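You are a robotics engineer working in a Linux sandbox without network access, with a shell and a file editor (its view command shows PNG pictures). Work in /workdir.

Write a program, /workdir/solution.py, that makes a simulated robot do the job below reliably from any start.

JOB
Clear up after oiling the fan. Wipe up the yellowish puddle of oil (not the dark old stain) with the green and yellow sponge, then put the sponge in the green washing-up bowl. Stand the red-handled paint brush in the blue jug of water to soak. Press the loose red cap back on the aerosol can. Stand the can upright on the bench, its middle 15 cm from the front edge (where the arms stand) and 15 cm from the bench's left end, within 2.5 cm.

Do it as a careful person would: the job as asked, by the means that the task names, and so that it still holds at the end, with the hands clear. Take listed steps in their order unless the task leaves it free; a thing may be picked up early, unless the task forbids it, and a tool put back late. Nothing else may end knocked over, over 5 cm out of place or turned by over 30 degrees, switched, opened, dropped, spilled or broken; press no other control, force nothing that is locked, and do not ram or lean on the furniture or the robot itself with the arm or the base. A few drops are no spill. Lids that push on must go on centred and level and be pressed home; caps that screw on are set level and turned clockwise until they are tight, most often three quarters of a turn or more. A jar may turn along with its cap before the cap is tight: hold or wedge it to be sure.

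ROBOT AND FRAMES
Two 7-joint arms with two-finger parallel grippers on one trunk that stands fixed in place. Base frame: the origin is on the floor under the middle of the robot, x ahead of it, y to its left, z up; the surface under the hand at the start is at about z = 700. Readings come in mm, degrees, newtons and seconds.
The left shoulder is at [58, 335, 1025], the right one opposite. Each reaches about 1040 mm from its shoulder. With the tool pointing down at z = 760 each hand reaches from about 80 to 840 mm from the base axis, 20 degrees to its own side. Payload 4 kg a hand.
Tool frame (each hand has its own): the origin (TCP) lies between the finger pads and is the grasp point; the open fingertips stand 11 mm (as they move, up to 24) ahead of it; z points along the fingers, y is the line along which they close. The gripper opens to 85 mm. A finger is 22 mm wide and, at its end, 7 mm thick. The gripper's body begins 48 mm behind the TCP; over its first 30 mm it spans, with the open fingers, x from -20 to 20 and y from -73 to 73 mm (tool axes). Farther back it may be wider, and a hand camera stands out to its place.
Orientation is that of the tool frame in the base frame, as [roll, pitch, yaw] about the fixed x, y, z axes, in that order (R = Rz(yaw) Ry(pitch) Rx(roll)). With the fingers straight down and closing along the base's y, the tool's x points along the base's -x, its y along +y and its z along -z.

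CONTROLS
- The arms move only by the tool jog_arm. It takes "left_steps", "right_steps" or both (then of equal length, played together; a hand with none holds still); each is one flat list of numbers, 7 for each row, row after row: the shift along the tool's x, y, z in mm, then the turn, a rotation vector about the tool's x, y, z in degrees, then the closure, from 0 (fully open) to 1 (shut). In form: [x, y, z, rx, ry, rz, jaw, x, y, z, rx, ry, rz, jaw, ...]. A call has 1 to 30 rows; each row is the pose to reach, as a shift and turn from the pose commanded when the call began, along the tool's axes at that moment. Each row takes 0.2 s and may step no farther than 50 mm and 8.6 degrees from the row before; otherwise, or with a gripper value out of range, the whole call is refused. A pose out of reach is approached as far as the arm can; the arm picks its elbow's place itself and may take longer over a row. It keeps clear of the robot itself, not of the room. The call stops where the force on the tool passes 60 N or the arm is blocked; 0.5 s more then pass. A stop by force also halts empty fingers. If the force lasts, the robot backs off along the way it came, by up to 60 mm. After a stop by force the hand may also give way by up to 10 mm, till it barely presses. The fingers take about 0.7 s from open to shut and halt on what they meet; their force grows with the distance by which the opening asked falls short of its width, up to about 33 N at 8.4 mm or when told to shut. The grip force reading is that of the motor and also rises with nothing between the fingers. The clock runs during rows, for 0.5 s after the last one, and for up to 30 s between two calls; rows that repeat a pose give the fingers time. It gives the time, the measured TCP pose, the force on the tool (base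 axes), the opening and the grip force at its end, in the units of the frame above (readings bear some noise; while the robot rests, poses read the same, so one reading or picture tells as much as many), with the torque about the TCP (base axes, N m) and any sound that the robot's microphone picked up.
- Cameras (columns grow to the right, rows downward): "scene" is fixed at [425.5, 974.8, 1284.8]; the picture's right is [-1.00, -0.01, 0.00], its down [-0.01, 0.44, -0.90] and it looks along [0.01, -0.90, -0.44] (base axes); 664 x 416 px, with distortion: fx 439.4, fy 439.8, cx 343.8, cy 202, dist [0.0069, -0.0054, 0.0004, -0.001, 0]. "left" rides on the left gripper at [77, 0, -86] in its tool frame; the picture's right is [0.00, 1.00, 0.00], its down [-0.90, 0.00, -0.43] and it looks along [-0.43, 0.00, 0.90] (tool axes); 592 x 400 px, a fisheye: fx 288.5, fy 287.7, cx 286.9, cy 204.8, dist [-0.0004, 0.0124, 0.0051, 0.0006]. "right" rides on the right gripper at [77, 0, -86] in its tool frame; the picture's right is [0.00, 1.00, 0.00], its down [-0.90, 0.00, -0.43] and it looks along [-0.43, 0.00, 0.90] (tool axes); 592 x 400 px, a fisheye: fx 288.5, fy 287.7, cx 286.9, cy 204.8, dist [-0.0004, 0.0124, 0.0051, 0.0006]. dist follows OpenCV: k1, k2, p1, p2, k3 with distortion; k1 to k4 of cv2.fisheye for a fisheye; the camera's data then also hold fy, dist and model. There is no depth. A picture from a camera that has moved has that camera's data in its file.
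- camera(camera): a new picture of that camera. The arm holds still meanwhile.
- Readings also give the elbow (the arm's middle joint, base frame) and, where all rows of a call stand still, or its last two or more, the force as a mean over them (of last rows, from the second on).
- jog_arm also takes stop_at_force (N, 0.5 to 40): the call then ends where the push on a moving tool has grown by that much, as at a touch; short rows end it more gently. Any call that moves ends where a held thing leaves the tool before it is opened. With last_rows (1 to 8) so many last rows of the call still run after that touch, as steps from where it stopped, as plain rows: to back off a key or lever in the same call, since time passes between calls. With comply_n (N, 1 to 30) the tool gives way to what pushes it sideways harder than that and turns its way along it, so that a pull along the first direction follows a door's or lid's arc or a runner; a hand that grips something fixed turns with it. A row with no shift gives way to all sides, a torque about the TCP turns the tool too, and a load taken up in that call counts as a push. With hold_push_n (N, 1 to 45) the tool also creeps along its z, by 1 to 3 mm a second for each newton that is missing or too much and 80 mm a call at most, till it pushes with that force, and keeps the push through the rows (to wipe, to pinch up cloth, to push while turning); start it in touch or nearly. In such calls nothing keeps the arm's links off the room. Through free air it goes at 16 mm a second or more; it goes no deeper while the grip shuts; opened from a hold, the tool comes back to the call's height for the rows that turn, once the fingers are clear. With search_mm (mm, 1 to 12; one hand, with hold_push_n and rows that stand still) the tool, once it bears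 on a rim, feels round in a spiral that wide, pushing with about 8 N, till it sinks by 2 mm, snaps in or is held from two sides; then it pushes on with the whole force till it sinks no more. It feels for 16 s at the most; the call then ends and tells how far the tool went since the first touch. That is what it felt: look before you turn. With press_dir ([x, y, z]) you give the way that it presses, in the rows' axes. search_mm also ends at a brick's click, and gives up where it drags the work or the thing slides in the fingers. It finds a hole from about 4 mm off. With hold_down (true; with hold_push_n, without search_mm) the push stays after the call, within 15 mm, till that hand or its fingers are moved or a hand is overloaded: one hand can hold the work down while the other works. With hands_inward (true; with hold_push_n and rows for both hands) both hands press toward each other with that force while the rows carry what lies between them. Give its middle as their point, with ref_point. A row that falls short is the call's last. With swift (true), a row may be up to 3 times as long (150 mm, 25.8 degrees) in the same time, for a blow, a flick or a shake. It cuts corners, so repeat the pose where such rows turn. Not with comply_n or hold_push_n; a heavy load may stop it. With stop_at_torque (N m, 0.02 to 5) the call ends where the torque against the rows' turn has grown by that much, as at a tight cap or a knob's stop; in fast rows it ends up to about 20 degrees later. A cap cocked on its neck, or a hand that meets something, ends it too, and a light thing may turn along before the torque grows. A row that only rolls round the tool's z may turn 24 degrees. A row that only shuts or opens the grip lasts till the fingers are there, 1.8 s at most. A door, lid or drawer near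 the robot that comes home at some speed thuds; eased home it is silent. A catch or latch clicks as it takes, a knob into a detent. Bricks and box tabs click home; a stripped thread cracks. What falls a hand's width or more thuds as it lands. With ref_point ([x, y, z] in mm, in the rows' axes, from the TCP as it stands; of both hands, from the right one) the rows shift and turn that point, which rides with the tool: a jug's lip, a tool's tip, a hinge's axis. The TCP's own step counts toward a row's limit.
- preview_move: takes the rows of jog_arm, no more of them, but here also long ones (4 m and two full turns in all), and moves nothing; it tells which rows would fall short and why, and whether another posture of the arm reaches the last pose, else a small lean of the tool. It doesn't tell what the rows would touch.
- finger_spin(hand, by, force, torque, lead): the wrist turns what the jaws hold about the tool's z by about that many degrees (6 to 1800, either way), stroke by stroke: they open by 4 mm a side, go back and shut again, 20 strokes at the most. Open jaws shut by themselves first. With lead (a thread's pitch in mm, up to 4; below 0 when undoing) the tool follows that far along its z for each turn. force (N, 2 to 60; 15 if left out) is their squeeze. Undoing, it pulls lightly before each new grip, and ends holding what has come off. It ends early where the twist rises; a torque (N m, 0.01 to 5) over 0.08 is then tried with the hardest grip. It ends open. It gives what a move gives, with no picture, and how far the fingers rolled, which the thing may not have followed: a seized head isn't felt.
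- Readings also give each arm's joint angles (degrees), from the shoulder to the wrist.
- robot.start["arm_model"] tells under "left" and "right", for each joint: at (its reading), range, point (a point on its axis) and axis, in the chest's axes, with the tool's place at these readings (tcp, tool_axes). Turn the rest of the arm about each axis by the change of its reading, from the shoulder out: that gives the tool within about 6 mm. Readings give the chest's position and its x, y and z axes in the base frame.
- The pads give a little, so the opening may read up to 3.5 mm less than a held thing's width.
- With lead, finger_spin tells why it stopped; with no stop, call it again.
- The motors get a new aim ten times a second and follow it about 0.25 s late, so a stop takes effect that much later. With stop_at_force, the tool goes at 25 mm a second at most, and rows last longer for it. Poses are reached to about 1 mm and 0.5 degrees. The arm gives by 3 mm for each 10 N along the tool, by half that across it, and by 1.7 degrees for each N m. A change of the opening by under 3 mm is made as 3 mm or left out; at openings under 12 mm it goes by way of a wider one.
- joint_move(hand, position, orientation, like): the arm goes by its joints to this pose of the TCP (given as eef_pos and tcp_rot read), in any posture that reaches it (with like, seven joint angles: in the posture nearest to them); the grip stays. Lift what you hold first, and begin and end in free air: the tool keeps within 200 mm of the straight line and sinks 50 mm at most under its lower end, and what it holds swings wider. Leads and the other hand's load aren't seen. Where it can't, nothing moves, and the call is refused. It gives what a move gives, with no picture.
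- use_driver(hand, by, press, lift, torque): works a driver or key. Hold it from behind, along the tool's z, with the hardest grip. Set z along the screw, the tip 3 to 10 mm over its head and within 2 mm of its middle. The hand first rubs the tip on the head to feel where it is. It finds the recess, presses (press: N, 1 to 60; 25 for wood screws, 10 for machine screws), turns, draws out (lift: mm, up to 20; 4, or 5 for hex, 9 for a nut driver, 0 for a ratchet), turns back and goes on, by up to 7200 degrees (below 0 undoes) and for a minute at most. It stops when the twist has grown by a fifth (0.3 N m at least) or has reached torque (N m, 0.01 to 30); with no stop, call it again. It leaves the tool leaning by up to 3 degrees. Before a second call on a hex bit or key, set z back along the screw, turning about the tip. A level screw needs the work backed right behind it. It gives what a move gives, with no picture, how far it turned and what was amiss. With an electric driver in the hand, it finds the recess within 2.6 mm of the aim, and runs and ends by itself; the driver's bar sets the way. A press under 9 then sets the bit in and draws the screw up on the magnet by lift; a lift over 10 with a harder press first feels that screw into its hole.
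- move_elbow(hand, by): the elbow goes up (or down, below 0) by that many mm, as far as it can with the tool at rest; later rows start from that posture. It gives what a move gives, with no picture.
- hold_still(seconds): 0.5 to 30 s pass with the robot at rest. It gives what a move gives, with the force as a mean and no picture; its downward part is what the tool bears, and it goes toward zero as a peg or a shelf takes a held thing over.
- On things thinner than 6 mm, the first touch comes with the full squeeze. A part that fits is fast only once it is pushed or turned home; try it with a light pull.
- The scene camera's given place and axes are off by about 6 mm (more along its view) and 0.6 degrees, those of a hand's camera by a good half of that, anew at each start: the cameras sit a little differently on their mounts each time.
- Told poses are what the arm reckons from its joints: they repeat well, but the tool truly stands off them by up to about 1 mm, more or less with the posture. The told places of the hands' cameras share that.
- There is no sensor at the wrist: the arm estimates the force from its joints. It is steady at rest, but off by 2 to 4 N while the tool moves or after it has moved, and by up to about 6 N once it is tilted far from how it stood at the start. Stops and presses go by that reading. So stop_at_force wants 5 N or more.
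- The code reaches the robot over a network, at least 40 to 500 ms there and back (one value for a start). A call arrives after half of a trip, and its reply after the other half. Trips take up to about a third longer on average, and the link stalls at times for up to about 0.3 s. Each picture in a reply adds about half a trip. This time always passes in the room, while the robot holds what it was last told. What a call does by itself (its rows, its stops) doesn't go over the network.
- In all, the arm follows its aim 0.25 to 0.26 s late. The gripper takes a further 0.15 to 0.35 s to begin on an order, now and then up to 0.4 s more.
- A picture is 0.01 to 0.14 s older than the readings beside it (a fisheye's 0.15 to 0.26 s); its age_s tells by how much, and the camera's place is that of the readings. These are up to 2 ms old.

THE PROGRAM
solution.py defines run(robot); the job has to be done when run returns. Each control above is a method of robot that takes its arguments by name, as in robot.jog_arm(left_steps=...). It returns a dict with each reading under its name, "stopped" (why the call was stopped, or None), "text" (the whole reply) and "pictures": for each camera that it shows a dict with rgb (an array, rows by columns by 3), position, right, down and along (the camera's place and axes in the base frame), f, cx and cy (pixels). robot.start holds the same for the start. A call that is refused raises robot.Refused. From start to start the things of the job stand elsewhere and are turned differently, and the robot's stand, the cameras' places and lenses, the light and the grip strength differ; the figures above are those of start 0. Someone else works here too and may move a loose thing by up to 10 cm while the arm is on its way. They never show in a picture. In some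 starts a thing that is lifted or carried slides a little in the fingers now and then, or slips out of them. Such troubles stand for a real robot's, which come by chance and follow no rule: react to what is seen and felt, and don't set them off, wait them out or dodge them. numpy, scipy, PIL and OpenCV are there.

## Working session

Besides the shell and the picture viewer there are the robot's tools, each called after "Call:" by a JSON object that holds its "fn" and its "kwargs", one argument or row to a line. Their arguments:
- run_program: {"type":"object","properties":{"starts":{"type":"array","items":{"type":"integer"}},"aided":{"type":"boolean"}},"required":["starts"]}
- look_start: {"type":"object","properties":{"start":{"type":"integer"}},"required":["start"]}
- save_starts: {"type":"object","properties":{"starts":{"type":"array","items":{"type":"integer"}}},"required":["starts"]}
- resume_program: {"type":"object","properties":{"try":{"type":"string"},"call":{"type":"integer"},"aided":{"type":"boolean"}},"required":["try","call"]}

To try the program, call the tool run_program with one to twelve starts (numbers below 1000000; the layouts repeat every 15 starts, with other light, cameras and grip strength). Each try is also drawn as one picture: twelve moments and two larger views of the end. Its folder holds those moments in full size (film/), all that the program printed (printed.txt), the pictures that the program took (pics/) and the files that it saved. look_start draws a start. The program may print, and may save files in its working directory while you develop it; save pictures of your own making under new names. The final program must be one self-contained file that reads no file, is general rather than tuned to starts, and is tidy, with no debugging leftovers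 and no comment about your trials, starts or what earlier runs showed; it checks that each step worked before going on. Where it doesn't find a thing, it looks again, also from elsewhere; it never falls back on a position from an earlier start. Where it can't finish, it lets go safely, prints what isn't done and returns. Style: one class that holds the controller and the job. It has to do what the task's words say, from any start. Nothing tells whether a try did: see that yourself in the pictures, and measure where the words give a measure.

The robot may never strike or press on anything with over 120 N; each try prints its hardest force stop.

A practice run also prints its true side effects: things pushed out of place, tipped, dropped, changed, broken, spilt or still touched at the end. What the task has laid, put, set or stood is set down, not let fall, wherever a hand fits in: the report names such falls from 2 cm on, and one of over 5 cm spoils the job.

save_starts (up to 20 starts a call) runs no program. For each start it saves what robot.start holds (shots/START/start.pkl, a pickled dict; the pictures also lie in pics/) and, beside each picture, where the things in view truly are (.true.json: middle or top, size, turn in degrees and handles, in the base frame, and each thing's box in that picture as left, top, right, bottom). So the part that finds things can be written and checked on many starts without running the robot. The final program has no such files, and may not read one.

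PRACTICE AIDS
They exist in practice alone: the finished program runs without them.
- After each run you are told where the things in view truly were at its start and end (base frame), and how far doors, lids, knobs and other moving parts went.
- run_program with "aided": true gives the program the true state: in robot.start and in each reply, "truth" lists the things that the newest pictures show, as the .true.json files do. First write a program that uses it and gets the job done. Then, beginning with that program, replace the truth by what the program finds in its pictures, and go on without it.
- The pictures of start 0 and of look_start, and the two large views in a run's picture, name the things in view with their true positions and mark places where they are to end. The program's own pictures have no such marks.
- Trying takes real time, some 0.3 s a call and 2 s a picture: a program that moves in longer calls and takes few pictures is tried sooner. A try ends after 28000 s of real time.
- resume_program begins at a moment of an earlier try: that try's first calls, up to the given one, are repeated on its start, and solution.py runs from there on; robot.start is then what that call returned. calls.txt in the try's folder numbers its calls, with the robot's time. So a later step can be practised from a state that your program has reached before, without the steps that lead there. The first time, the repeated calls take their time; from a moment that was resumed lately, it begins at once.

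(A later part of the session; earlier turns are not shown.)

Call:
{"fn": "run_program", "kwargs": {
  "starts": [46,49,53,54,56,48,59,47,51,55,50,57]
}}

```text
start 46: the program ran to its end; ended at 318 s after 176 calls; force stops 0; side effects: none; picture: runs/009_start46/film.png
truly, at the start (base frame, mm): sponge middle [747.0, -282.0, 716.0]; washing up bowl middle [871.0, 189.0, 775.0], turned 102.0 degrees; paint brush middle [648.0, -246.0, 708.0], turned -140.0 degrees; measuring jug middle [386.0, -356.0, 772.0], turned 25.0 degrees; penetrating oil can middle [489.0, -152.0, 781.0], turned 167.0 degrees; clear left end of the bench top [525.0, 80.0, 700.0], turned -90.0 degrees; lid middle [590.0, -70.0, 723.0], turned -90.0 degrees
truly, at the end (base frame, mm): washing up bowl middle [871.0, 189.0, 775.0], turned 102.0 degrees; paint brush middle [380.0, -382.0, 802.0], turned 109.0 degrees; measuring jug middle [386.0, -356.0, 772.0], turned 25.0 degrees; penetrating oil can middle [421.0, 199.0, 781.0], turned 165.0 degrees; clear left end of the bench top [525.0, 80.0, 700.0], turned -90.0 degrees; lid middle [421.0, 199.0, 853.0], turned -103.0 degrees; fourth rim clip of the small front guard middle [747.0, -473.0, 779.0], turned to 70.0 degrees (shut 0.0, open 70.0); black sling bag middle [631.0, -746.0, 722.0]; fifth rim clip of the small front guard middle [755.0, -704.0, 779.0], turned to 70.0 degrees (shut 0.0, open 70.0)
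truly, parts that move: fourth rim clip of the small front guard turns from 0 (shut) to 70 (open) degrees: 70 at the start, 70 to 70 on the way, 70 at the end; fifth rim clip of the small front guard turns from 0 (shut) to 70 (open) degrees: 70 at the start, 70 to 70 on the way, 70 at the end; third rim clip of the small front guard turns from 0 (shut) to 70 (open) degrees: 70 at the start, 70 to 70 on the way, 70 at the end
The job is done.

start 49: the program ran to its end; ended at 306 s after 175 calls; force stops 0; side effects: none; picture: runs/009_start49/film.png
truly, at the start (base frame, mm): sponge middle [638.0, -92.0, 716.0]; washing up bowl middle [833.0, 305.0, 775.0], turned 9.0 degrees; paint brush middle [660.0, -180.0, 708.0], turned 5.0 degrees; measuring jug middle [522.0, -334.0, 772.0], turned -170.0 degrees; penetrating oil can middle [405.0, -55.0, 781.0], turned 131.0 degrees; clear left end of the bench top [525.0, 180.0, 700.0], turned -90.0 degrees; lid middle [590.0, 30.0, 723.0], turned -90.0 degrees
truly, at the end (base frame, mm): sponge middle [829.0, 306.0, 720.0]; washing up bowl middle [833.0, 305.0, 775.0], turned 9.0 degrees; paint brush middle [542.0, -311.0, 802.0], turned -108.0 degrees; measuring jug middle [522.0, -333.0, 772.0], turned -170.0 degrees; penetrating oil can middle [421.0, 300.0, 781.0], turned 131.0 degrees; clear left end of the bench top [525.0, 180.0, 700.0], turned -90.0 degrees; lid middle [421.0, 300.0, 853.0], turned -101.0 degrees; black sling bag middle [631.0, -646.0, 722.0]; fifth rim clip of the small front guard middle [755.0, -604.0, 779.0], turned to 70.0 degrees (shut 0.0, open 70.0); fourth rim clip of the small front guard middle [747.0, -373.0, 779.0], turned to 70.0 degrees (shut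 0.0, open 70.0)
truly, parts that move: fifth rim clip of the small front guard turns from 0 (shut) to 70 (open) degrees: 70 at the start, 70 to 70 on the way, 70 at the end; fourth rim clip of the small front guard turns from 0 (shut) to 70 (open) degrees: 70 at the start, 70 to 70 on the way, 70 at the end; third rim clip of the small front guard turns from 0 (shut) to 70 (open) degrees: 70 at the start, 70 to 70 on the way, 70 at the end; left leg of the lap table turns from 0 (shut) to 97 (open) degrees: -0 at the start, -0 to -0 on the way, -0 at the end; first rim clip of the small front guard turns from 0 (shut) to 70 (open) degrees: 70 at the start, 70 to 70 on the way, 70 at the end
Setback: the brush slipped out of the right hand
The job is done.

start 53: the program ran to its end; ended at 348 s after 187 calls; force stops 0; side effects: none; picture: runs/009_start53/film.png
truly, at the start (base frame, mm): sponge middle [899.0, 47.0, 716.0]; washing up bowl middle [859.0, 274.0, 775.0], turned 86.0 degrees; paint brush middle [574.0, -136.0, 708.0], turned 88.0 degrees; measuring jug middle [343.0, -323.0, 772.0], turned -110.0 degrees; penetrating oil can middle [353.0, -46.0, 781.0], turned 26.0 degrees; clear left end of the bench top [525.0, 180.0, 700.0], turned -90.0 degrees; lid middle [590.0, 30.0, 723.0], turned -90.0 degrees
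truly, at the end (base frame, mm): washing up bowl middle [859.0, 274.0, 775.0], turned 86.0 degrees; paint brush middle [357.0, -327.0, 800.0], turned 116.0 degrees; measuring jug middle [343.0, -323.0, 772.0], turned -110.0 degrees; penetrating oil can middle [420.0, 302.0, 781.0], turned 26.0 degrees; clear left end of the bench top [525.0, 180.0, 700.0], turned -90.0 degrees; lid middle [420.0, 302.0, 853.0], turned -8.0 degrees; black sling bag middle [631.0, -646.0, 722.0]; fifth rim clip of the small front guard middle [755.0, -604.0, 779.0], turned to 70.0 degrees (shut 0.0, open 70.0); fourth rim clip of the small front guard middle [747.0, -373.0, 779.0], turned to 70.0 degrees (shut 0.0, open 70.0)
truly, parts that move: fifth rim clip of the small front guard turns from 0 (shut) to 70 (open) degrees: 70 at the start, 70 to 70 on the way, 70 at the end; fourth rim clip of the small front guard turns from 0 (shut) to 70 (open) degrees: 70 at the start, 70 to 70 on the way, 70 at the end; third rim clip of the small front guard turns from 0 (shut) to 70 (open) degrees: 70 at the start, 70 to 70 on the way, 70 at the end; spray bottle trigger turns from 0 (shut) to 20 (open) degrees: -0 at the start, -0 to -0 on the way, -0 at the end
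The job is done.

start 54: the program ran to its end; ended at 391 s after 187 calls; force stops 0; side effects: none; picture: runs/009_start54/film.png
truly, at the start (base frame, mm): sponge middle [922.0, -172.0, 716.0]; washing up bowl middle [785.0, 82.0, 775.0], turned -84.0 degrees; paint brush middle [501.0, -186.0, 708.0], turned 81.0 degrees; measuring jug middle [288.0, -357.0, 772.0], turned -88.0 degrees; penetrating oil can middle [287.0, -99.0, 781.0], turned 137.0 degrees; clear left end of the bench top [475.0, 130.0, 700.0], turned -90.0 degrees
truly, at the end (base frame, mm): sponge middle [777.0, 130.0, 720.0]; washing up bowl middle [785.0, 82.0, 775.0], turned -84.0 degrees; paint brush middle [282.0, -362.0, 801.0], turned 72.0 degrees; measuring jug middle [288.0, -357.0, 772.0], turned -88.0 degrees; penetrating oil can middle [371.0, 246.0, 781.0], turned 136.0 degrees; clear left end of the bench top [475.0, 130.0, 700.0], turned -90.0 degrees; lid middle [371.0, 246.0, 853.0], turned -139.0 degrees; fourth rim clip of the small front guard middle [697.0, -423.0, 779.0], turned to 70.0 degrees (shut 0.0, open 70.0); fifth rim clip of the small front guard middle [705.0, -654.0, 779.0], turned to 70.0 degrees (shut 0.0, open 70.0); black sling bag middle [581.0, -696.0, 722.0]
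truly, parts that move: fourth rim clip of the small front guard turns from 0 (shut) to 70 (open) degrees: 70 at the start, 70 to 70 on the way, 70 at the end; fifth rim clip of the small front guard turns from 0 (shut) to 70 (open) degrees: 70 at the start, 70 to 70 on the way, 70 at the end; third rim clip of the small front guard turns from 0 (shut) to 70 (open) degrees: 70 at the start, 70 to 70 on the way, 70 at the end; spray bottle trigger turns from 0 (shut) to 20 (open) degrees: -0 at the start, -0 to -0 on the way, -0 at the end
The job is done.

start 56: the program ran to its end; ended at 338 s after 182 calls; force stops 0; side effects: none; picture: runs/009_start56/film.png
truly, at the start (base frame, mm): sponge middle [554.0, 110.0, 716.0]; washing up bowl middle [740.0, 223.0, 775.0], turned -3.0 degrees; paint brush middle [682.0, -174.0, 708.0], turned -2.0 degrees; measuring jug middle [336.0, -301.0, 772.0], turned -94.0 degrees; penetrating oil can middle [283.0, -116.0, 781.0], turned -159.0 degrees; clear left end of the bench top [475.0, 130.0, 700.0], turned -90.0 degrees; fourth rim clip of the small front guard middle [697.0, -423.0, 779.0], turned to 70.0 degrees (shut 0.0, open 70.0); lid middle [540.0, -20.0, 723.0], turned -90.0 degrees
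truly, at the end (base frame, mm): sponge middle [713.0, 194.0, 720.0]; washing up bowl middle [740.0, 223.0, 775.0], turned -3.0 degrees; paint brush middle [344.0, -305.0, 801.0], turned 110.0 degrees; measuring jug middle [336.0, -301.0, 772.0], turned -94.0 degrees; penetrating oil can middle [368.0, 255.0, 781.0], turned -159.0 degrees; clear left end of the bench top [475.0, 130.0, 700.0], turned -90.0 degrees; lid middle [368.0, 255.0, 853.0], turned -5.0 degrees; fourth rim clip of the small front guard middle [697.0, -423.0, 779.0], turned to 70.0 degrees (shut 0.0, open 70.0); fifth rim clip of the small front guard middle [705.0, -654.0, 779.0], turned to 70.0 degrees (shut 0.0, open 70.0); black sling bag middle [581.0, -696.0, 722.0]
truly, parts that move: fourth rim clip of the small front guard turns from 0 (shut) to 70 (open) degrees: 70 at the start, 70 to 70 on the way, 70 at the end; fifth rim clip of the small front guard turns from 0 (shut) to 70 (open) degrees: 70 at the start, 70 to 70 on the way, 70 at the end; third rim clip of the small front guard turns from 0 (shut) to 70 (open) degrees: 70 at the start, 70 to 70 on the way, 70 at the end
The job is done.

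start 48: the program ran to its end; ended at 357 s after 180 calls; force stops 0; side effects: none; picture: runs/009_start48/film.png
truly, at the start (base frame, mm): sponge middle [859.0, -4.0, 716.0]; washing up bowl middle [778.0, 207.0, 775.0], turned 1.0 degrees; paint brush middle [691.0, -125.0, 708.0], turned 157.0 degrees; measuring jug middle [360.0, -498.0, 772.0], turned 77.0 degrees; penetrating oil can middle [430.0, -38.0, 781.0], turned -165.0 degrees; clear left end of the bench top [475.0, 180.0, 700.0], turned -90.0 degrees; lid middle [540.0, 30.0, 723.0], turned -90.0 degrees
truly, at the end (base frame, mm): washing up bowl middle [778.0, 207.0, 775.0], turned 1.0 degrees; paint brush middle [350.0, -537.0, 802.0], turned 87.0 degrees; measuring jug middle [360.0, -498.0, 772.0], turned 77.0 degrees; penetrating oil can middle [371.0, 300.0, 781.0], turned -165.0 degrees; clear left end of the bench top [475.0, 180.0, 700.0], turned -90.0 degrees; lid middle [371.0, 300.0, 853.0], turned -101.0 degrees; fifth rim clip of the small front guard middle [705.0, -604.0, 779.0], turned to 70.0 degrees (shut 0.0, open 70.0); black sling bag middle [581.0, -646.0, 722.0]; fourth rim clip of the small front guard middle [697.0, -373.0, 779.0], turned to 70.0 degrees (shut 0.0, open 70.0)
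truly, parts that move: fifth rim clip of the small front guard turns from 0 (shut) to 70 (open) degrees: 70 at the start, 70 to 70 on the way, 70 at the end; fourth rim clip of the small front guard turns from 0 (shut) to 70 (open) degrees: 70 at the start, 70 to 70 on the way, 70 at the end; third rim clip of the small front guard turns from 0 (shut) to 70 (open) degrees: 70 at the start, 70 to 70 on the way, 70 at the end; spray bottle trigger turns from 0 (shut) to 20 (open) degrees: -0 at the start, -0 to -0 on the way, -0 at the end; left leg of the lap table turns from 0 (shut) to 97 (open) degrees: -0 at the start, -0 to -0 on the way, -0 at the end
The job is done.

start 59: the program ran to its end; ended at 349 s after 189 calls; force stops 0; side effects: none; picture: runs/009_start59/film.png
truly, at the start (base frame, mm): sponge middle [819.0, -134.0, 716.0]; washing up bowl middle [856.0, 208.0, 775.0], turned 171.0 degrees; paint brush middle [728.0, -228.0, 708.0], turned -13.0 degrees; measuring jug middle [426.0, -542.0, 772.0], turned -56.0 degrees; penetrating oil can middle [458.0, -91.0, 781.0], turned 49.0 degrees; clear left end of the bench top [525.0, 130.0, 700.0], turned -90.0 degrees; fourth rim clip of the small front guard middle [747.0, -423.0, 779.0], turned to 70.0 degrees (shut 0.0, open 70.0)
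truly, at the end (base frame, mm): sponge middle [851.0, 209.0, 720.0]; washing up bowl middle [856.0, 208.0, 775.0], turned 171.0 degrees; paint brush middle [421.0, -550.0, 800.0], turned 99.0 degrees; measuring jug middle [426.0, -542.0, 772.0], turned -56.0 degrees; penetrating oil can middle [424.0, 253.0, 781.0], turned 49.0 degrees; clear left end of the bench top [525.0, 130.0, 700.0], turned -90.0 degrees; lid middle [424.0, 253.0, 853.0], turned -79.0 degrees; fourth rim clip of the small front guard middle [747.0, -423.0, 779.0], turned to 70.0 degrees (shut 0.0, open 70.0); black sling bag middle [631.0, -696.0, 722.0]; fifth rim clip of the small front guard middle [755.0, -654.0, 779.0], turned to 70.0 degrees (shut 0.0, open 70.0)
truly, parts that move: fourth rim clip of the small front guard turns from 0 (shut) to 70 (open) degrees: 70 at the start, 70 to 70 on the way, 70 at the end; fifth rim clip of the small front guard turns from 0 (shut) to 70 (open) degrees: 70 at the start, 70 to 70 on the way, 70 at the end; third rim clip of the small front guard turns from 0 (shut) to 70 (open) degrees: 70 at the start, 70 to 70 on the way, 70 at the end
The job is done.

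start 47: the program ran to its end; ended at 307 s after 163 calls; force stops 0; side effects: none; picture: runs/009_start47/film.png
truly, at the start (base frame, mm): sponge middle [574.0, -256.0, 716.0]; washing up bowl middle [753.0, 234.0, 775.0], turned -167.0 degrees; paint brush middle [679.0, -153.0, 708.0], turned 173.0 degrees; measuring jug middle [381.0, -378.0, 772.0], turned 161.0 degrees; penetrating oil can middle [410.0, -80.0, 781.0], turned -19.0 degrees; clear left end of the bench top [475.0, 130.0, 700.0], turned -90.0 degrees; lid middle [540.0, -20.0, 723.0], turned -90.0 degrees
truly, at the end (base frame, mm): sponge middle [754.0, 208.0, 720.0]; washing up bowl middle [753.0, 234.0, 775.0], turned -167.0 degrees; paint brush middle [398.0, -403.0, 801.0], turned 102.0 degrees; measuring jug middle [381.0, -378.0, 772.0], turned 161.0 degrees; penetrating oil can middle [373.0, 250.0, 781.0], turned -20.0 degrees; clear left end of the bench top [475.0, 130.0, 700.0], turned -90.0 degrees; lid middle [373.0, 250.0, 853.0], turned -96.0 degrees; fourth rim clip of the small front guard middle [697.0, -423.0, 779.0], turned to 70.0 degrees (shut 0.0, open 70.0); fifth rim clip of the small front guard middle [705.0, -654.0, 779.0], turned to 70.0 degrees (shut 0.0, open 70.0); black sling bag middle [581.0, -696.0, 722.0]
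truly, parts that move: fourth rim clip of the small front guard turns from 0 (shut) to 70 (open) degrees: 70 at the start, 70 to 70 on the way, 70 at the end; fifth rim clip of the small front guard turns from 0 (shut) to 70 (open) degrees: 70 at the start, 70 to 70 on the way, 70 at the end; third rim clip of the small front guard turns from 0 (shut) to 70 (open) degrees: 70 at the start, 70 to 70 on the way, 70 at the end; spray bottle trigger turns from 0 (shut) to 20 (open) degrees: -0 at the start, -0 to -0 on the way, -0 at the end
The job is done.

start 51: the program ran to its end; ended at 268 s after 234 calls; force stops 0; side effects: none; picture: runs/009_start51/film.png
truly, at the start (base frame, mm): sponge middle [830.0, -247.0, 716.0]; washing up bowl middle [728.0, 248.0, 775.0], turned -174.0 degrees; paint brush middle [672.0, -191.0, 708.0], turned -165.0 degrees; measuring jug middle [361.0, -380.0, 772.0], turned 123.0 degrees; penetrating oil can middle [301.0, -94.0, 781.0], turned -112.0 degrees; clear left end of the bench top [475.0, 130.0, 700.0], turned -90.0 degrees; lid middle [540.0, -20.0, 723.0], turned -90.0 degrees
truly, at the end (base frame, mm): sponge middle [360.0, 141.0, 716.0]; washing up bowl middle [728.0, 248.0, 775.0], turned -174.0 degrees; paint brush middle [672.0, -191.0, 708.0], turned -165.0 degrees; measuring jug middle [361.0, -380.0, 772.0], turned 123.0 degrees; penetrating oil can middle [301.0, -94.0, 781.0], turned -112.0 degrees; clear left end of the bench top [475.0, 130.0, 700.0], turned -90.0 degrees; lid middle [540.0, -20.0, 723.0], turned -90.0 degrees
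truly, parts that move: fourth rim clip of the small front guard turns from 0 (shut) to 70 (open) degrees: 70 at the start, 70 to 70 on the way, 70 at the end; fifth rim clip of the small front guard turns from 0 (shut) to 70 (open) degrees: 70 at the start, 70 to 70 on the way, 70 at the end; third rim clip of the small front guard turns from 0 (shut) to 70 (open) degrees: 70 at the start, 70 to 70 on the way, 70 at the end
ts aim
Setback: the right hand fell short of its aim
Setback: the right hand fell short of its aim
Setback: the right hand fell short of its aim
Setback: the right hand fell short of its aim
Setback: the right hand fell short of its aim
Setback: the right hand fell short of its aim
Setback: the right hand fell short of its aim
Setback: the right hand fell short of its aim
Setback: the right hand fell short of its aim
Setback: the right hand fell short of its aim
Setback: the right hand fell short of its aim
Setback: the right hand fell short of its aim
Setback: the right hand fell short of its aim
Setback: the right hand fell short of its aim
Setback: the right hand fell short of its aim
Setback: the right hand fell short of its aim
Setback: the right hand fell short of its aim
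Setback: the right hand fell short of its aim
Setback: the right hand fell short of its aim
Setback: the right hand fell short of its aim
Setback: the right hand fell short of its aim
Setback: the right hand fell short of its aim
Setback: the right hand fell short of its aim
Setback: the right hand fell short of its aim
Setback: the right hand fell short of its aim
Setback: the right hand fell short of its aim
Setback: the right hand fell short of its aim
Setback: the right hand fell short of its aim
Setback: the right hand fell short of its aim
Setback: the right hand fell short of its aim
Setback: the right hand fell short of its aim
Setback: the right hand fell short of its aim
Setback: the right hand fell short of its aim
Setback: the right hand fell short of its aim
Setback: the right hand fell short of its aim
Setback: the right hand fell short of its aim
Setback: the can can't be carried by its cap
Setback: the right hand fell short of its aim
Setback: the right hand fell short of its aim
Setback: the can can't be carried by its cap
Setback: the right hand fell short of its aim
Setback: the right hand fell short of its aim
Setback: the can can't be carried by its cap
Setback: the right hand fell short of its aim
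Setback: the right hand fell short of its aim
Setback: the can can't be carried by its cap
Setback: the right hand fell short of its aim
Setback: the right hand fell short of its aim
Setback: the right hand fell short of its aim
Setback: the right hand fell short of its aim
Setback: the right hand fell short of its aim
Not done: wiping up the oil; putting the sponge in the bowl; standing the brush in the jug; pressing the cap on the can; standing the can in its place

start 55: the program ran to its end; ended at 374 s after 186 calls; force stops 0; side effects: none; picture: runs/009_start55/film.png
truly, at the start (base frame, mm): sponge middle [784.0, -280.0, 716.0]; washing up bowl middle [747.0, 237.0, 775.0], turned 2.0 degrees; paint brush middle [600.0, -178.0, 708.0], turned 122.0 degrees; measuring jug middle [356.0, -484.0, 772.0], turned 30.0 degrees; penetrating oil can middle [435.0, -107.0, 781.0], turned -51.0 degrees; clear left end of the bench top [475.0, 130.0, 700.0], turned -90.0 degrees; lid middle [540.0, -20.0, 723.0], turned -90.0 degrees
truly, at the end (base frame, mm): sponge middle [702.0, 232.0, 720.0]; washing up bowl middle [747.0, 237.0, 775.0], turned 2.0 degrees; paint brush middle [335.0, -510.0, 800.0], turned 67.0 degrees; measuring jug middle [356.0, -484.0, 772.0], turned 30.0 degrees; penetrating oil can middle [371.0, 250.0, 781.0], turned -51.0 degrees; clear left end of the bench top [475.0, 130.0, 700.0], turned -90.0 degrees; lid middle [371.0, 250.0, 853.0], turned -79.0 degrees; fourth rim clip of the small front guard middle [697.0, -423.0, 779.0], turned to 70.0 degrees (shut 0.0, open 70.0); fifth rim clip of the small front guard middle [705.0, -654.0, 779.0], turned to 70.0 degrees (shut 0.0, open 70.0); black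 sling bag middle [581.0, -696.0, 722.0]
truly, parts that move: fourth rim clip of the small front guard turns from 0 (shut) to 70 (open) degrees: 70 at the start, 70 to 70 on the way, 70 at the end; fifth rim clip of the small front guard turns from 0 (shut) to 70 (open) degrees: 70 at the start, 70 to 70 on the way, 70 at the end; third rim clip of the small front guard turns from 0 (shut) to 70 (open) degrees: 70 at the start, 70 to 70 on the way, 70 at the end; second rim clip of the small front guard turns from 0 (shut) to 70 (open) degrees: 70 at the start, 70 to 70 on the way, 70 at the end
The job is done.

start 50: the program ran to its end; ended at 293 s after 162 calls; force stops 0; side effects: none; picture: runs/009_start50/film.png
truly, at the start (base frame, mm): sponge middle [612.0, -194.0, 716.0]; washing up bowl middle [863.0, 53.0, 775.0], turned 94.0 degrees; paint brush middle [660.0, -280.0, 708.0], turned 5.0 degrees; measuring jug middle [340.0, -377.0, 772.0], turned 105.0 degrees; penetrating oil can middle [450.0, -170.0, 781.0], turned -90.0 degrees; clear left end of the bench top [525.0, 80.0, 700.0], turned -90.0 degrees; lid middle [590.0, -70.0, 723.0], turned -90.0 degrees
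truly, at the end (base frame, mm): washing up bowl middle [863.0, 53.0, 775.0], turned 94.0 degrees; paint brush middle [345.0, -371.0, 801.0], turned -91.0 degrees; measuring jug middle [340.0, -377.0, 772.0], turned 105.0 degrees; penetrating oil can middle [421.0, 200.0, 781.0], turned -90.0 degrees; clear left end of the bench top [525.0, 80.0, 700.0], turned -90.0 degrees; lid middle [421.0, 200.0, 853.0], turned -89.0 degrees; fourth rim clip of the small front guard middle [747.0, -473.0, 779.0], turned to 70.0 degrees (shut 0.0, open 70.0); black sling bag middle [631.0, -746.0, 722.0]; fifth rim clip of the small front guard middle [755.0, -704.0, 779.0], turned to 70.0 degrees (shut 0.0, open 70.0)
truly, parts that move: fourth rim clip of the small front guard turns from 0 (shut) to 70 (open) degrees: 70 at the start, 70 to 70 on the way, 70 at the end; fifth rim clip of the small front guard turns from 0 (shut) to 70 (open) degrees: 70 at the start, 70 to 70 on the way, 70 at the end; third rim clip of the small front guard turns from 0 (shut) to 70 (open) degrees: 70 at the start, 70 to 70 on the way, 70 at the end
The job is done.

start 57: the program ran to its end; ended at 337 s after 174 calls; force stops 0; side effects: none; picture: runs/009_start57/film.png
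truly, at the start (base frame, mm): sponge middle [671.0, -285.0, 716.0]; washing up bowl middle [821.0, 126.0, 775.0], turned -180.0 degrees; paint brush middle [679.0, -172.0, 708.0], turned 0.0 degrees; measuring jug middle [507.0, -355.0, 772.0], turned 21.0 degrees; penetrating oil can middle [349.0, -111.0, 781.0], turned 46.0 degrees; clear left end of the bench top [475.0, 130.0, 700.0], turned -90.0 degrees; fourth rim clip of the small front guard middle [697.0, -423.0, 779.0], turned to 70.0 degrees (shut 0.0, open 70.0); lid middle [540.0, -20.0, 723.0], turned -90.0 degrees
truly, at the end (base frame, mm): washing up bowl middle [821.0, 126.0, 775.0], turned -180.0 degrees; paint brush middle [501.0, -341.0, 801.0], turned -112.0 degrees; measuring jug middle [507.0, -355.0, 772.0], turned 21.0 degrees; penetrating oil can middle [371.0, 252.0, 781.0], turned 47.0 degrees; clear left end of the bench top [475.0, 130.0, 700.0], turned -90.0 degrees; lid middle [371.0, 252.0, 853.0], turned -79.0 degrees; fourth rim clip of the small front guard middle [697.0, -423.0, 779.0], turned to 70.0 degrees (shut 0.0, open 70.0); fifth rim clip of the small front guard middle [705.0, -654.0, 779.0], turned to 70.0 degrees (shut 0.0, open 70.0); black sling bag middle [581.0, -696.0, 722.0]
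truly, parts that move: fourth rim clip of the small front guard turns from 0 (shut) to 70 (open) degrees: 70 at the start, 70 to 70 on the way, 70 at the end; fifth rim clip of the small front guard turns from 0 (shut) to 70 (open) degrees: 70 at the start, 70 to 70 on the way, 70 at the end; third rim clip of the small front guard turns from 0 (shut) to 70 (open) degrees: 70 at the start, 70 to 70 on the way, 70 at the end; first rim clip of the small front guard turns from 0 (shut) to 70 (open) degrees: 70 at the start, 70 to 70 on the way, 70 at the end; left leg of the lap table turns from 0 (shut) to 97 (open) degrees: -0 at the start, -0 to -0 on the way, -0 at the end
The job is done.
```

```bash
cd /workdir; ls runs/009_start51; head -c 9000 runs/009_start51/trace.txt | cut -c1-260
```

```text
calls.txt
film
film.png
pics
printed.txt
solution.py
trace.txt
views.pkl
#1 look left 
#2 look right 
> swing(left,[480.0, 520.0, 1060.0, 0.0, 0.0, 0.0])
  = swing(left,[480.0, 520.0, 1060.0, 0.0, 0.0, 0.0]) True 
> swing(right,[480.0, -520.0, 1060.0, 0.0, 0.0, 0.0])
  = swing(right,[480.0, -520.0, 1060.0, 0.0, 0.0, 0.0]) True 
#6 22s/28 r [426.3 -374.7 1066.6 120.2 -7.2 12.9] F[0.3 -0.7 1.7] o85.3 g0.1 q[-36 18 -27 86 -4 88 130]  
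#7 look right 
#9 27s/34 r [494.1 -245.6 910.2 59.7 7.3 13.1] F[-1.1 0.0 1.1] o85.3 g0.1 q[-11 23 -17 108 -9 41 61]  
#10 28s/35 r [493.9 -244.9 897.2 60.4 7.5 12.9] F[-1.1 0.1 2.1] o85.3 g0.0 q[-11 24 -17 110 -8 38 62]  
#11 look right 
#13 30s/38 r [493.4 -245.0 909.6 60.3 7.6 12.9] F[-0.9 1.5 1.2] o85.3 g0.1 q[-11 23 -17 109 -8 41 62]  
#14 34s/42 r [648.0 -169.8 1046.8 -0.1 14.7 -0.1] F[-1.6 -0.5 -0.2] o85.3 g0.0 q[20 32 6 65 1 69 -16]  
#15 look right 
> swing(right,[480.0, -520.0, 1060.0, 0.0, 0.0, 0.0])
#16 38s/52 r [648.6 -170.6 1060.2 -0.1 14.7 -0.1] F[-0.5 1.6 0.0] o85.3 g0.1 q[20 32 6 63 1 72 -16]  
  = swing(right,[480.0, -520.0, 1060.0, 0.0, 0.0, 0.0]) True 
#19 48s/63 l [363.2 319.7 1066.4 -130.2 -9.8 -11.3] F[2.6 1.8 0.6] o85.3 g0.1 q[-28 9 -24 96 -7 87 136]  
#20 look left 
#22 52s/70 l [504.1 9.8 916.7 -69.7 5.2 -13.8] F[1.3 1.7 1.2] o85.3 g0.0 q[20 33 -17 91 1 46 36]  
#23 look left 
#25 57s/76 l [627.6 60.4 1077.6 -0.4 14.9 -0.4] F[-0.6 0.3 3.0] o85.3 g0.0 q[32 35 7 54 2 78 -26]  
#26 look left 
  = spot_corner([v,v,v]) (222,402,700 -0d) q0.18
  = spot(bowl,[v,v,v]) (729,249,700 6d) q0.97
  = spot(jug,[v,v,v]) (368,-390,700 123d) q0.87
  = spot(cap,[v,v,v]) (540,-20,700 -1d) q0.95
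  = spot(brush,[v,v,v]) (673,-190,700 -165d) q0.89
  = spot(sponge,[v,v,v]) (830,-246,700 114d) q0.97
  = spot(can,[v,v,v]) (302,-94,700 0d) q0.41
  = spot_puddle([v,v,v]) [766 pts [351.0, 17.0]] 
> wipe_oil()
> pick(left,sponge,FINE)
> pick(right,sponge,ROUGH)
> swing(left,[480.0, 520.0, 1060.0, 0.0, 0.0, 0.0])
  = swing(left,[480.0, 520.0, 1060.0, 0.0, 0.0, 0.0]) True 
#29 89s/202 r [789.4 -191.1 908.5 -53.5 26.4 -36.5] F[-0.6 -1.2 -1.2] o85.3 g0.1 q[35 64 25 43 24 68 -87]  
#30 look right 
#31 91s/206 r [789.5 -190.7 786.1 -53.8 26.5 -36.1] F[-0.8 -0.1 0.8] o85.3 g0.0 q[36 73 26 47 23 58 -95]  
#32 look right 
  = relocate(sponge,v32) (827,-246,700 115d) q0.92
#33 92s/208 r [801.4 -210.7 760.7 -53.0 27.4 -35.9] F[0.7 -0.2 -0.3] o85.3 g0.1 q[35 76 27 47 24 54 -95]  
#34 95s/217 r [822.1 -239.4 726.5 -53.1 27.5 -35.9] F[-1.7 0.3 -0.5] o85.3 g0.1 q[31 80 27 43 23 52 -94] [10] 
#35 97s/228 r [822.1 -238.2 728.9 -52.7 27.5 -35.5] F[-1.6 1.2 1.9] o45.7 g7.7 q[31 79 26 43 23 52 -94]  
#36 98s/233 r [821.2 -242.0 734.1 -52.8 27.0 -36.2] F[-0.1 0.0 0.1] o45.4 g6.2 q[31 79 26 43 23 53 -93]  
#37 100s/244 r [786.1 -191.5 795.4 -52.6 27.2 -35.7] F[-0.8 0.6 -1.2] o44.6 g5.5 q[36 71 25 49 25 57 -95]  
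  = pick(right,sponge,ROUGH) True q0.92
> put_aside(right,left)
#39 103s/265 r [786.3 -191.5 940.8 -52.6 27.3 -35.7] F[-1.0 -0.2 -0.8] o44.6 g6.5 q[36 61 24 44 24 68 -85]  
#40 108s/296 r [355.7 150.1 938.9 -48.0 30.3 -33.2] F[0.8 -0.4 -0.1] o44.6 g5.4 q[85 59 24 49 20 96 -118]  
#41 110s/310 r [356.5 149.5 773.7 -48.0 30.3 -33.2] F[-0.3 0.4 0.8] o44.6 g5.7 q[85 71 21 54 18 82 -128]  
#42 look right SLID [3.0, -0.0, 4.8][-0.0, 0.0, 0.0]
#44 112s/329 r [352.4 153.9 775.4 -48.0 30.3 -33.2] F[0.0 0.7 0.0] o44.6 g5.8 q[85 71 21 52 18 83 -128]  
#45 look right 
#46 114s/341 r [352.0 153.6 758.1 -47.8 30.4 -32.6] F[-0.2 0.1 -1.1] o44.6 g6.1 q[85 72 21 53 18 81 -129]  
#47 118s/362 r [353.2 154.1 729.7 -48.5 30.1 -33.0] F[-0.6 -0.5 4.1] o45.7 g7.4 q[85 76 21 51 17 80 -130] [7] 
#48 120s/375 r [352.9 154.3 728.0 -48.3 29.9 -33.4] F[0.3 -0.7 0.1] o85.3 g0.0 q[84 76 20 51 17 81 -130]  
#49 122s/379 r [321.4 188.0 774.0 -48.3 29.9 -33.4] F[-0.2 1.0 -0.4] o85.3 g0.0 q[86 76 20 41 16 92 -128]  
> pick(left,sponge,FINE)
> swing(right,[480.0, -520.0, 1060.0, 0.0, 0.0, 0.0])
#50 124s/382 r [320.0 180.6 901.7 -48.2 30.3 -33.0] F[-0.1 -0.7 0.3] o85.3 g0.0 q[87 65 22 42 18 99 -122]  {'right hand out of reach, approached as far as the arm can': 'row 6 (row 6: the arm would meet the other arm; short by 35.0 mm and 0.0 degrees)'}
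Setback: the right hand fell short of its aim
> withdraw()
#51 125s/383 r [319.9 180.7 901.2 -48.3 30.2 -33.2] F[-0.1 -0.8 0.2] o85.3 g0.1 q[87 65 22 42 18 99 -122]  
#52 126s/384 r [319.9 180.8 901.3 -48.2 30.3 -33.1] F[0.0 -0.7 0.2] o85.3 g0.1 q[87 65 22 42 18 99 -122]  {'right hand out of reach, approached as far as the arm can': 'row 1 (row 1: the arm would meet the other arm; short by 8.0 mm and 0.0 degrees)'}
Setback: the right hand fell short of its aim
> withdraw()
#53 127s/386 r [319.9 180.8 901.3 -48.3 30.2 -33.2] F[-0.1 -0.7 0.3] o85.3 g0.0 q[87 65 22 42 18 99 -122]  
#54 128s/386 r [319.9 180.8 901.3 -48.3 30.2 -33.2] F[0.0 -0.7 0.2] o85.3 g0.1 q[87 65 22 42 18 99 -122]  {'right hand out of reach, approached as far as the arm can': 'row 1 (row 1: the arm would meet the other arm; short by 8.0 mm and 0.0 degrees)'}
Setback: the right hand fell short of its aim
> wipe_oil()
> pick(left,sponge,FINE)
> swing(right,[480.0, -520.0, 1060.0, 0.0, 0.0, 0.0])
#55 129s/388 r [319.9 180.8 901.3 -48.2 30.3 -33.1] F[0.0 -0.7 0.1] o85.3 g0.1 q[87 65 22 42 18 99 -122]  {'right hand out of reach, approached as far as the arm can': 'row 1 (row 1: the arm would meet the other arm; short by 12.0 mm and 0.0 degrees)'}
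Setback: the right hand fell short of its aim
> withdraw()
#56 131s/389 r [319.9 180.8 901.3 -48.3 30.2 -33.2] F[-0.1 -0.7 0.2] o85.3 g0.1 q[87 65 22 42 18 99 -122]  
#57 132s/391 r [319.9 180.8 901.3 -48.3 30.2 -33.2] F[0.0 -0.7 0.2] o85.3 g0.1 q[87 65 22 42 18 99 -122]  {'right hand out of reach, approached as far as the arm can': 'row 1 (row 1: the arm would meet the other arm; short by 8.0 mm and 0.0 degrees)'}
Setback: the right hand fell short of its aim
> withdraw()
#58 133s/392 r [319.9 180.8 901.3 -48.3 30.2 -33.2] F[0.0 -0.7 0.1] o85.3 g0.0 q[87 65 22 42 18 99 -122]  
#59 134s/393 r [319.9 180.8 901.3 -48.3 30.2 -33.2] F[-0.1 -0.7 0.1] o85.3 g0.1 q[87 65 22 42 18 99 -122]  {'right hand out of reach, approached as far as the arm can': 'row 1 (row 1: the arm would meet the other arm; short by 8.0 mm and 0.0 degrees)'}
Setback: the right hand fell short of its aim
> wipe_oil()
> pick(left,sponge,FINE)
> swing(right,[480.0, -520.0, 1060.0, 0.0, 0.0, 0.0])
#60 135s/394 r [319.9 180.8 901.3 -48.2 30.3 -33.1] F[0.0 -0.7 0.1] o85.3 g0.1 q[87 65 22 42 18 99 -122]  {'right hand out of reach, approached as far as the arm can': 'row 1 (row 1: the arm would meet the other arm; short by 12.0 mm and 0.0 degrees)'}
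Setback: the right hand fell short of its aim
> withdraw()
#61 136s/396 r [319.9 180.8 901.3 -48.3 30.2 -33.2] F[-0.1 -0.7 0.2] o85.3 g0.1 q[87 65 22 42 18 99 -122]  
#62 137s/397 r [319.9 180.8 901.3 -48.3 30.2 -33.2] F[-0.2 -0.7 0.1] o85.3 g0.0 q[87 65 22 42 18 99 -122]  {'right hand out of reach, approached as far as the arm can': 'row 1 (row 1: the arm would meet the other arm; short by 8.0 mm and 0.0 degrees)'}
Setback: the right hand fell short of its aim
> withdraw()
#63 139s/399 r [319.9 180.8 901.3 -48.3 30.2 -33.2] F[-0.1 -0.6 0.2] o85.3 g0.1 q[87 65 22 42 18 99 -122]  
#64 140s/400 r [319.9 180.8 901.3 -48.3 30.2 -33.2] F[-0.1 -0.8 0.2] o85.3 g0.0 q[87 65 22 42 18 99 -122]  {'right hand out of reach, approached as far as the arm can': 'row 1 (row 1: the arm would meet the other arm; short by 8.0 mm and 0.0 degrees)'}
Setback: the right hand fell short of its aim
> wipe_oil()
> pick(left,sponge,FINE)
> swing(right,[480.0, -520.0, 1060.0, 0.0, 0.0, 0.0])
#65 141s/401 r [319.9 180.8 901.3 -48.3 30.2 -33.2] F[-0.1 -0.8 0.2] o85.3 g0.1 q[87 65 22 42 18 99 -122]  {'right hand out of reach, approached as far as the arm can': 'row 1 (row 1: the arm would meet the other arm; short by 12.0 mm and 0.0 degrees)'}
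Setback: the right hand fell short of its aim
> withdraw()
#66 142s/403 r [319.9 180.8 901.3 -48.3 30.2 -33.2] F[-0.2 -0.8 0.1] o85.3 g0.0 q[87 65 22 42 18 99 -122]  
#67 143s/404 r [319.9 180.8 901.3 -48.3 30.2 -33.2] F[-0.1 -0.8 0.2] o85.3 g0.0 q[87 65 22 42 18 99 -122]  {'right hand out of reach, approached as far as the arm can': 'row 1 (row 1: the arm would meet the other arm; short by 8.0 mm and 0.0 degrees)'}
Setback: the right hand fell short of its aim
> withdraw()
#68 145s/406 r [319.9 180.8 901.3 -48.3 30.2 -33.2] F[-0.1 -0.7 0.2] o85.3 g0.0 q[87 65 22 42 18 99 -122]  
#69 146s/407 r [319.9 180.8 901.3 -48.3 30.2 -33.2] F[-0.1 -0.7 0.3] o85.3 g0.0 q[87 65 22 42 18 99 -122]  {'right hand out of reach, approached as far as the arm can': 'row 1 (row 1: the arm would meet the other arm; short by 8.0 mm and 0.0 degrees)'}
Setback: the right hand fell short of its aim
> stow_sponge()
> pick(left,sponge,FINE)
> swing(right,[480.0, -520.0, 1060.0, 0.0, 0.0, 0.0])
#70 147s/408 r [319.9 180.8 901.3 -48.3 30.2 -33.2] F[0.0 -0.6 0.2] o85.3 g0.1 q[87 65 22 42 18 99 -122]  {'right hand out of reach, approached as far as the arm can': 'row 1 (row 1: the arm would meet the o
```

View /workdir/runs/009_start51/film.png

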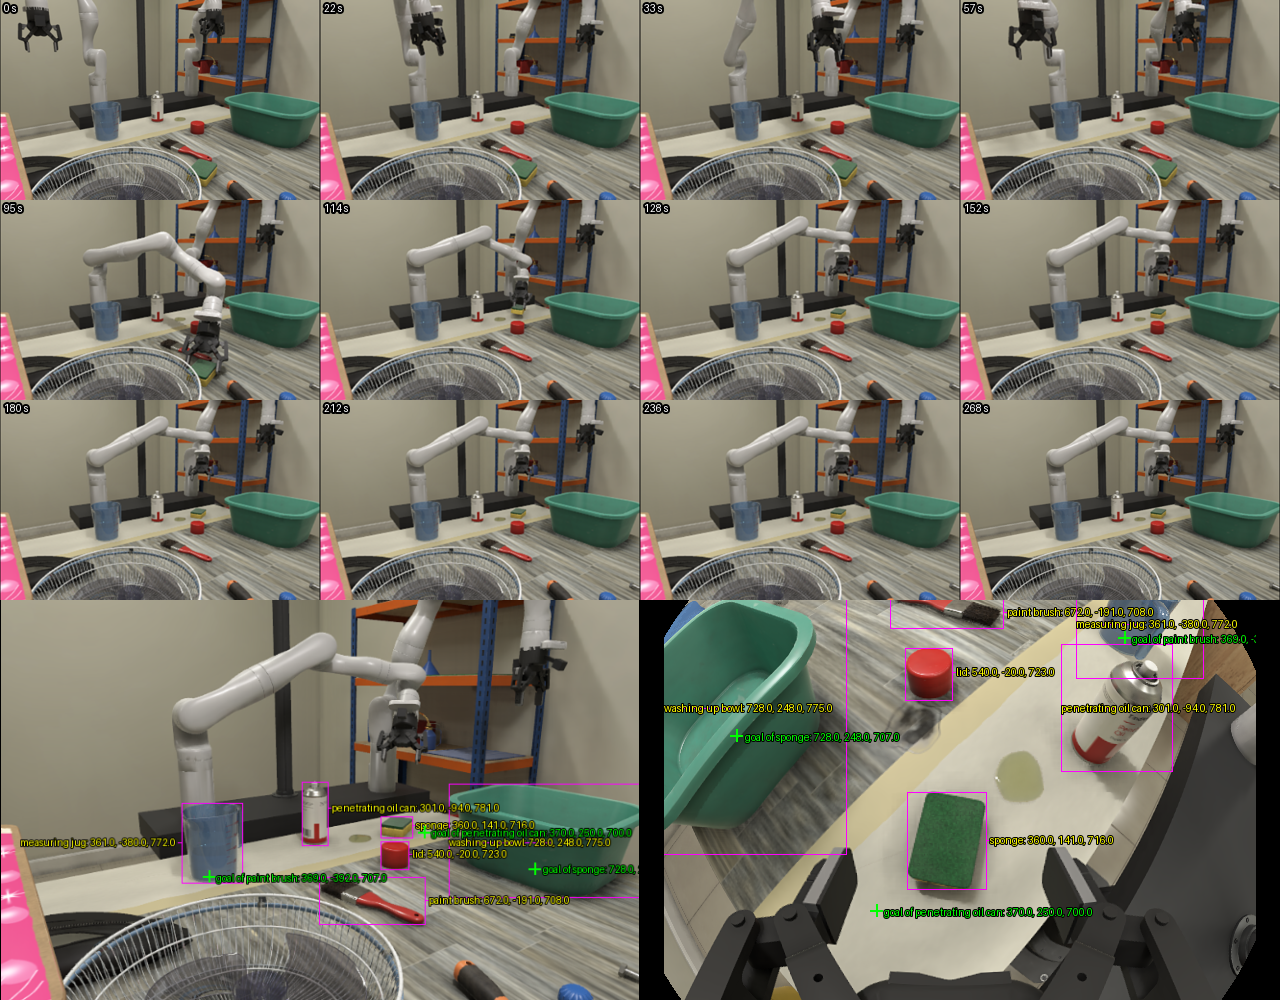

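```bash
cd /workdir; cat dev/oilv.py; cat dev/pv.py; cat dev/lg.sh; cat dev/ld.py; ls runs/009_start46/film; for s in 46 49 53 54 56 48 59 47 55 50 57; do echo == $s; grep -E "oil_left|SLID|brush_in_jug|snap|Setback|drag|press_cap" runs/009_start$s/trace.txt | cut -c1-200; done
```

```text
# oilv.py run:n,n ... -> plans round the puddle, with yellow map
import sys; sys.path.insert(0,'/workdir/dev')
from ld import *
import re
ims=[];lab=[]
for a in sys.argv[1:]:
    run,ns=a.split(':'); R={r[0]:r for r in recs(run)}; b=new(0)
    c=np.array(eval(re.search(r'spot_puddle.*pts (\[.*?\])',open(f'/workdir/runs/{run}/trace.txt').read()).group(1)))
    for n in ns.split(','):
        v=view(b,R[int(n)]); area=(c[0]-110,c[0]+110,c[1]-150,c[1]+110)
        rgb=b.from_above(v,v.rgb,area,1.0); y,u,red=b.oil_plan(v,area,1.0)
        y=y-np.percentile(y[u],35)
        m=np.dstack([np.clip(y*1500+60,0,255)]*3).astype(np.uint8); m[~u]=(90,0,0)
        ims.append(np.vstack([np.clip(rgb[...,::-1]*190,0,255).astype(np.uint8),m])); lab.append(run.split('start')[1]+':'+n)
mont(ims,'/tmp/m.png',6,0.85,lab)
# pv.py cols scale run:n,n,n ...  -> /tmp/m.png  (pictures by call number, with things drawn if n ends with +)
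import sys; sys.path.insert(0,'/workdir/dev')
from ld import *
ims=[];lab=[]
for a in sys.argv[3:]:
    run,ns=a.split(':'); R={r[0]:r for r in recs(run)}; b=new(0)
    for n in ns.split(','):
        r=R[int(n.rstrip('+'))]; im=np.ascontiguousarray(r[2]['rgb'][...,::-1])
        if n.endswith('+'):
            v=view(b,r); T=dict(r[7])
            if r[8]: T[r[8][0]]=r[3]@r[8][1]
            for name,f in T.items():
                for part in SHAPES[name]:
                    px=b.project(v,b.carry(f,b.outline(part))).astype(np.int32)
                    cv2.polylines(im,[cv2.convexHull(px)],True,(255,0,255),1)
        ims.append(im); lab.append(run.split('start')[1]+':'+n)
mont(ims,'/tmp/m.png',int(sys.argv[1]),float(sys.argv[2]),lab)
#!/bin/bash
# lg.sh run from to  : compact log
f=/workdir/runs/$1/trace.txt; [ -f $f ] || f=/workdir/runs/$1/printed.txt
sed -E "s/, 'stopped in row.*/}/; s/\{'stopped': 'TOUCH'\}/TOUCH/; s/([0-9])\.[0-9]( |\]|,)/\1\2/g; s/s\/[0-9]+ /s /" $f | awk -v a=${2:-0} -v b=${3:-99999} '/^#/{n=substr($1,2)+0} n>=a && n<=b' | cut -c1-${4:-130}
import sys,pickle,json,time; sys.path.insert(0,'/workdir/dev')
from types import SimpleNamespace
exec(open('/workdir/dev/p0_head.py').read()+open('/workdir/dev/p1_vision.py').read()+open('/workdir/dev/p2_motion.py').read()+open('/workdir/dev/p3_job.py').read())
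from mont import mont
np.set_printoptions(precision=2,suppress=True,linewidth=200)
def recs(run):
    out=[]
    with open(f'/workdir/runs/{run}/views.pkl','rb') as f:
        while True:
            try: out.append(pickle.load(f))
            except EOFError: return out
def new(s=0):
    return BenchClearer(SimpleNamespace(start=pickle.load(open(f'/workdir/shots/{s}/start.pkl','rb'))))
def view(b,r,own=True):
    if own: b.mount[r[1]]=r[5]
    b.white[r[1]]=r[6]
    v=b.make_view(r[1],r[2],r[3],r[4]); v.n=r[0]; return v
00_0s.png
01_20s.png
02_43s.png
03_85s.png
04_102s.png
05_124s.png
06_141s.png
07_166s.png
08_196s.png
09_231s.png
10_279s.png
11_318s.png
== 46
  = oil_left(v62) [4728 pts [398.0, -31.0]] 
#66 look left SLID [3.6, -0.0, 0.3][0.0, 0.0, -0.0]
  = oil_left(v77) [] 
#108 look right SLID [4.0, -0.0, 0.0][0.0, -5.6, -0.0]
  = brush_in_jug(right) True q[[0.65,0.40],[19.9, 6.4, 122.5, 63.9]]
#153 280s/868 l [492.0 -156.0 849.2 -29.8 0.2 -0.3] F[2.1 3.2 15.9] o65.7 g23.6 q[45 57 -8 52 7 71 -22] [32] {'heard': 'snap'}
== 49
#40 look left SLID [5.0, 0.0, -1.2][0.0, 0.0, 0.0]
  = oil_left(v40) [3701 pts [397.0, 70.0]] 
  = oil_left(v51) [] 
Setback: the brush slipped out of the right hand
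#104 look right SLID [4.8, -0.0, -0.0][-0.0, -6.4, 0.0]
  = brush_in_jug(right) True q[[0.53,0.38],[28.7, -5.2, 245.4, 59.8]]
#149 263s/619 l [404.4 -58.8 846.5 -0.0 0.0 -0.2] F[1.1 -1.7 16.2] o64.8 g25.1 q[44 40 -7 88 6 52 -53] [32] {'heard': 'snap'}
#164 look left SLID [2.2, -0.0, 13.0][-0.0, -0.0, -0.0]
== 53
  = oil_left(v62) [4364 pts [398.0, 69.0]] 
#66 look left SLID [3.3, 0.0, 1.5][0.0, -0.0, -0.0]
  = oil_left(v78) [] 
#109 look right SLID [4.1, -0.0, -0.0][-0.0, -4.8, 0.0]
  = brush_in_jug(right) True q[[0.63,0.53],[38.2, -1.0, 121.3, 58.6]]
> press_cap(left)
#164 309s/949 l [356.2 -48.4 899.5 89.8 0.1 0.1] F[0.0 -1.1 0.9] o0.0 g19.5 q[62 32 15 93 -9 57 -133] [20] {'stopped': 'TOUCH', 'heard': 'snap'}
== 54
  = oil_left(v65) [4426 pts [349.0, 20.0]] 
  = oil_left(v78) [] 
  = brush_in_jug(right) True q[[0.57,0.57],[43.5, 3.7, 73.9, 57.8]]
> press_cap(left)
#164 347s/1028 l [291.1 -99.1 899.2 -90.4 0.4 -0.3] F[-1.4 -1.1 3.2] o0.0 g20.2 q[44 35 -28 91 19 58 13] [32] {'stopped': 'TOUCH', 'heard': 'snap'}
== 56
  = oil_left(v60) [4721 pts [346.0, 24.0]] 
  = oil_left(v71) [] 
#103 look right SLID [3.1, 0.0, -0.0][0.0, -3.0, -0.0]
  = brush_in_jug(right) True q[[0.65,0.49],[25.0, 5.5, 122.1, 62.8]]
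> press_cap(left)
#159 297s/845 l [287.5 -115.6 899.4 90.2 -0.1 -0.1] F[-2.6 1.3 0.2] o0.0 g33.0 q[72 34 16 89 -10 59 -144] [20] {'stopped': 'TOUCH', 'heard': 'snap'}
== 48
#42 look right SLID [3.3, 0.0, 4.4][-0.0, 0.0, -0.0]
  = oil_left(v65) [4129 pts [346.0, 68.0]] 
  = oil_left(v79) [] 
  = brush_in_jug(right) True q[[0.59,0.54],[37.2, 13.5, 99.2, 57.5]]
#150 look left SLID [-0.6, 0.0, 6.2][0.0, -0.0, -0.0]
#157 315s/1044 l [430.0 -39.3 850.6 90.6 0.5 -0.3] F[-0.8 2.7 17.6] o64.8 g21.0 q[56 40 19 88 -15 54 -124] [32] {'heard': 'snap'}
== 59
  = oil_left(v62) [3728 pts [398.0, 18.0]] 
#74 look left SLID [-0.8, -0.0, 6.3][0.0, 0.0, -0.0]
  = oil_left(v74) [] 
#82 look left SLID [3.4, 0.0, -3.7][0.0, -0.0, 0.0]
#114 look right SLID [1.8, -0.0, 0.0][0.0, -4.0, 0.0]
  = brush_in_jug(right) True q[[0.53,0.59],[40.0, 4.0, 107.0, 59.7]]
> press_cap(left)
#166 308s/939 l [456.8 -93.2 899.1 0.2 0.0 -0.4] F[-0.4 1.6 2.0] o0.0 g20.8 q[44 44 -6 69 4 67 -49] [20] {'stopped': 'TOUCH', 'heard': 'snap'}
== 47
#40 look left SLID [3.5, 0.0, -0.6][0.0, 0.0, -0.0]
  = oil_left(v40) [4576 pts [345.0, 24.0]] 
  = oil_left(v53) [] 
  = brush_in_jug(right) True q[[0.54,0.30],[28.3, 8.4, 112.8, 60.3]]
#140 263s/758 l [409.4 -82.3 862.1 0.2 0.3 -0.3] F[-3.3 3.5 18.0] o65.7 g26.8 q[46 41 -7 82 6 57 -54] [20] {'heard': 'snap'}
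== 55
#62 look left SLID [-0.7, 0.0, 8.6][0.0, 0.0, 0.0]
  = oil_left(v62) [4351 pts [348.0, 21.0]] 
  = oil_left(v74) [] 
#104 look right SLID [3.3, -0.0, -0.0][-0.0, -3.6, -0.0]
  = brush_in_jug(right) True q[[0.59,0.55],[36.3, -16.4, 69.9, 59.2]]
> press_cap(left)
#163 328s/967 l [436.2 -111.2 899.2 -0.0 0.6 -0.2] F[0.3 0.3 1.7] o0.0 g35.4 q[45 44 -9 70 8 67 -55] [20] {'stopped': 'TOUCH', 'heard': 'snap'}
== 50
  = oil_left(v40) [3753 pts [400.0, -31.0]] 
  = oil_left(v52) [] 
#88 look right SLID [-3.5, -0.0, 0.0][-0.0, 6.5, -0.0]
  = brush_in_jug(right) True q[[0.54,0.32],[37.2, -1.5, 263.7, 59.1]]
> press_cap(left)
#139 253s/673 l [452.0 -171.4 899.6 -29.7 0.1 -0.2] F[0.0 1.2 0.3] o0.0 g11.9 q[48 52 -10 52 8 76 -26] [20] {'stopped': 'TOUCH', 'heard': 'snap'}
== 57
#62 look left SLID [0.5, 0.0, 8.5][-0.0, -0.0, -0.0]
  = oil_left(v62) [3719 pts [350.0, 19.0]] 
  = oil_left(v75) [] 
#108 look right SLID [3.4, -0.0, -0.0][-0.0, -4.3, 0.0]
  = brush_in_jug(right) True q[[0.59,0.46],[43.7, -7.4, 245.3, 56.7]]
#151 295s/922 l [350.2 -110.8 859.4 -0.4 0.4 -0.2] F[-0.8 1.0 15.5] o64.6 g15.5 q[52 40 -7 85 6 55 -61] [20] {'heard': 'snap'}
```

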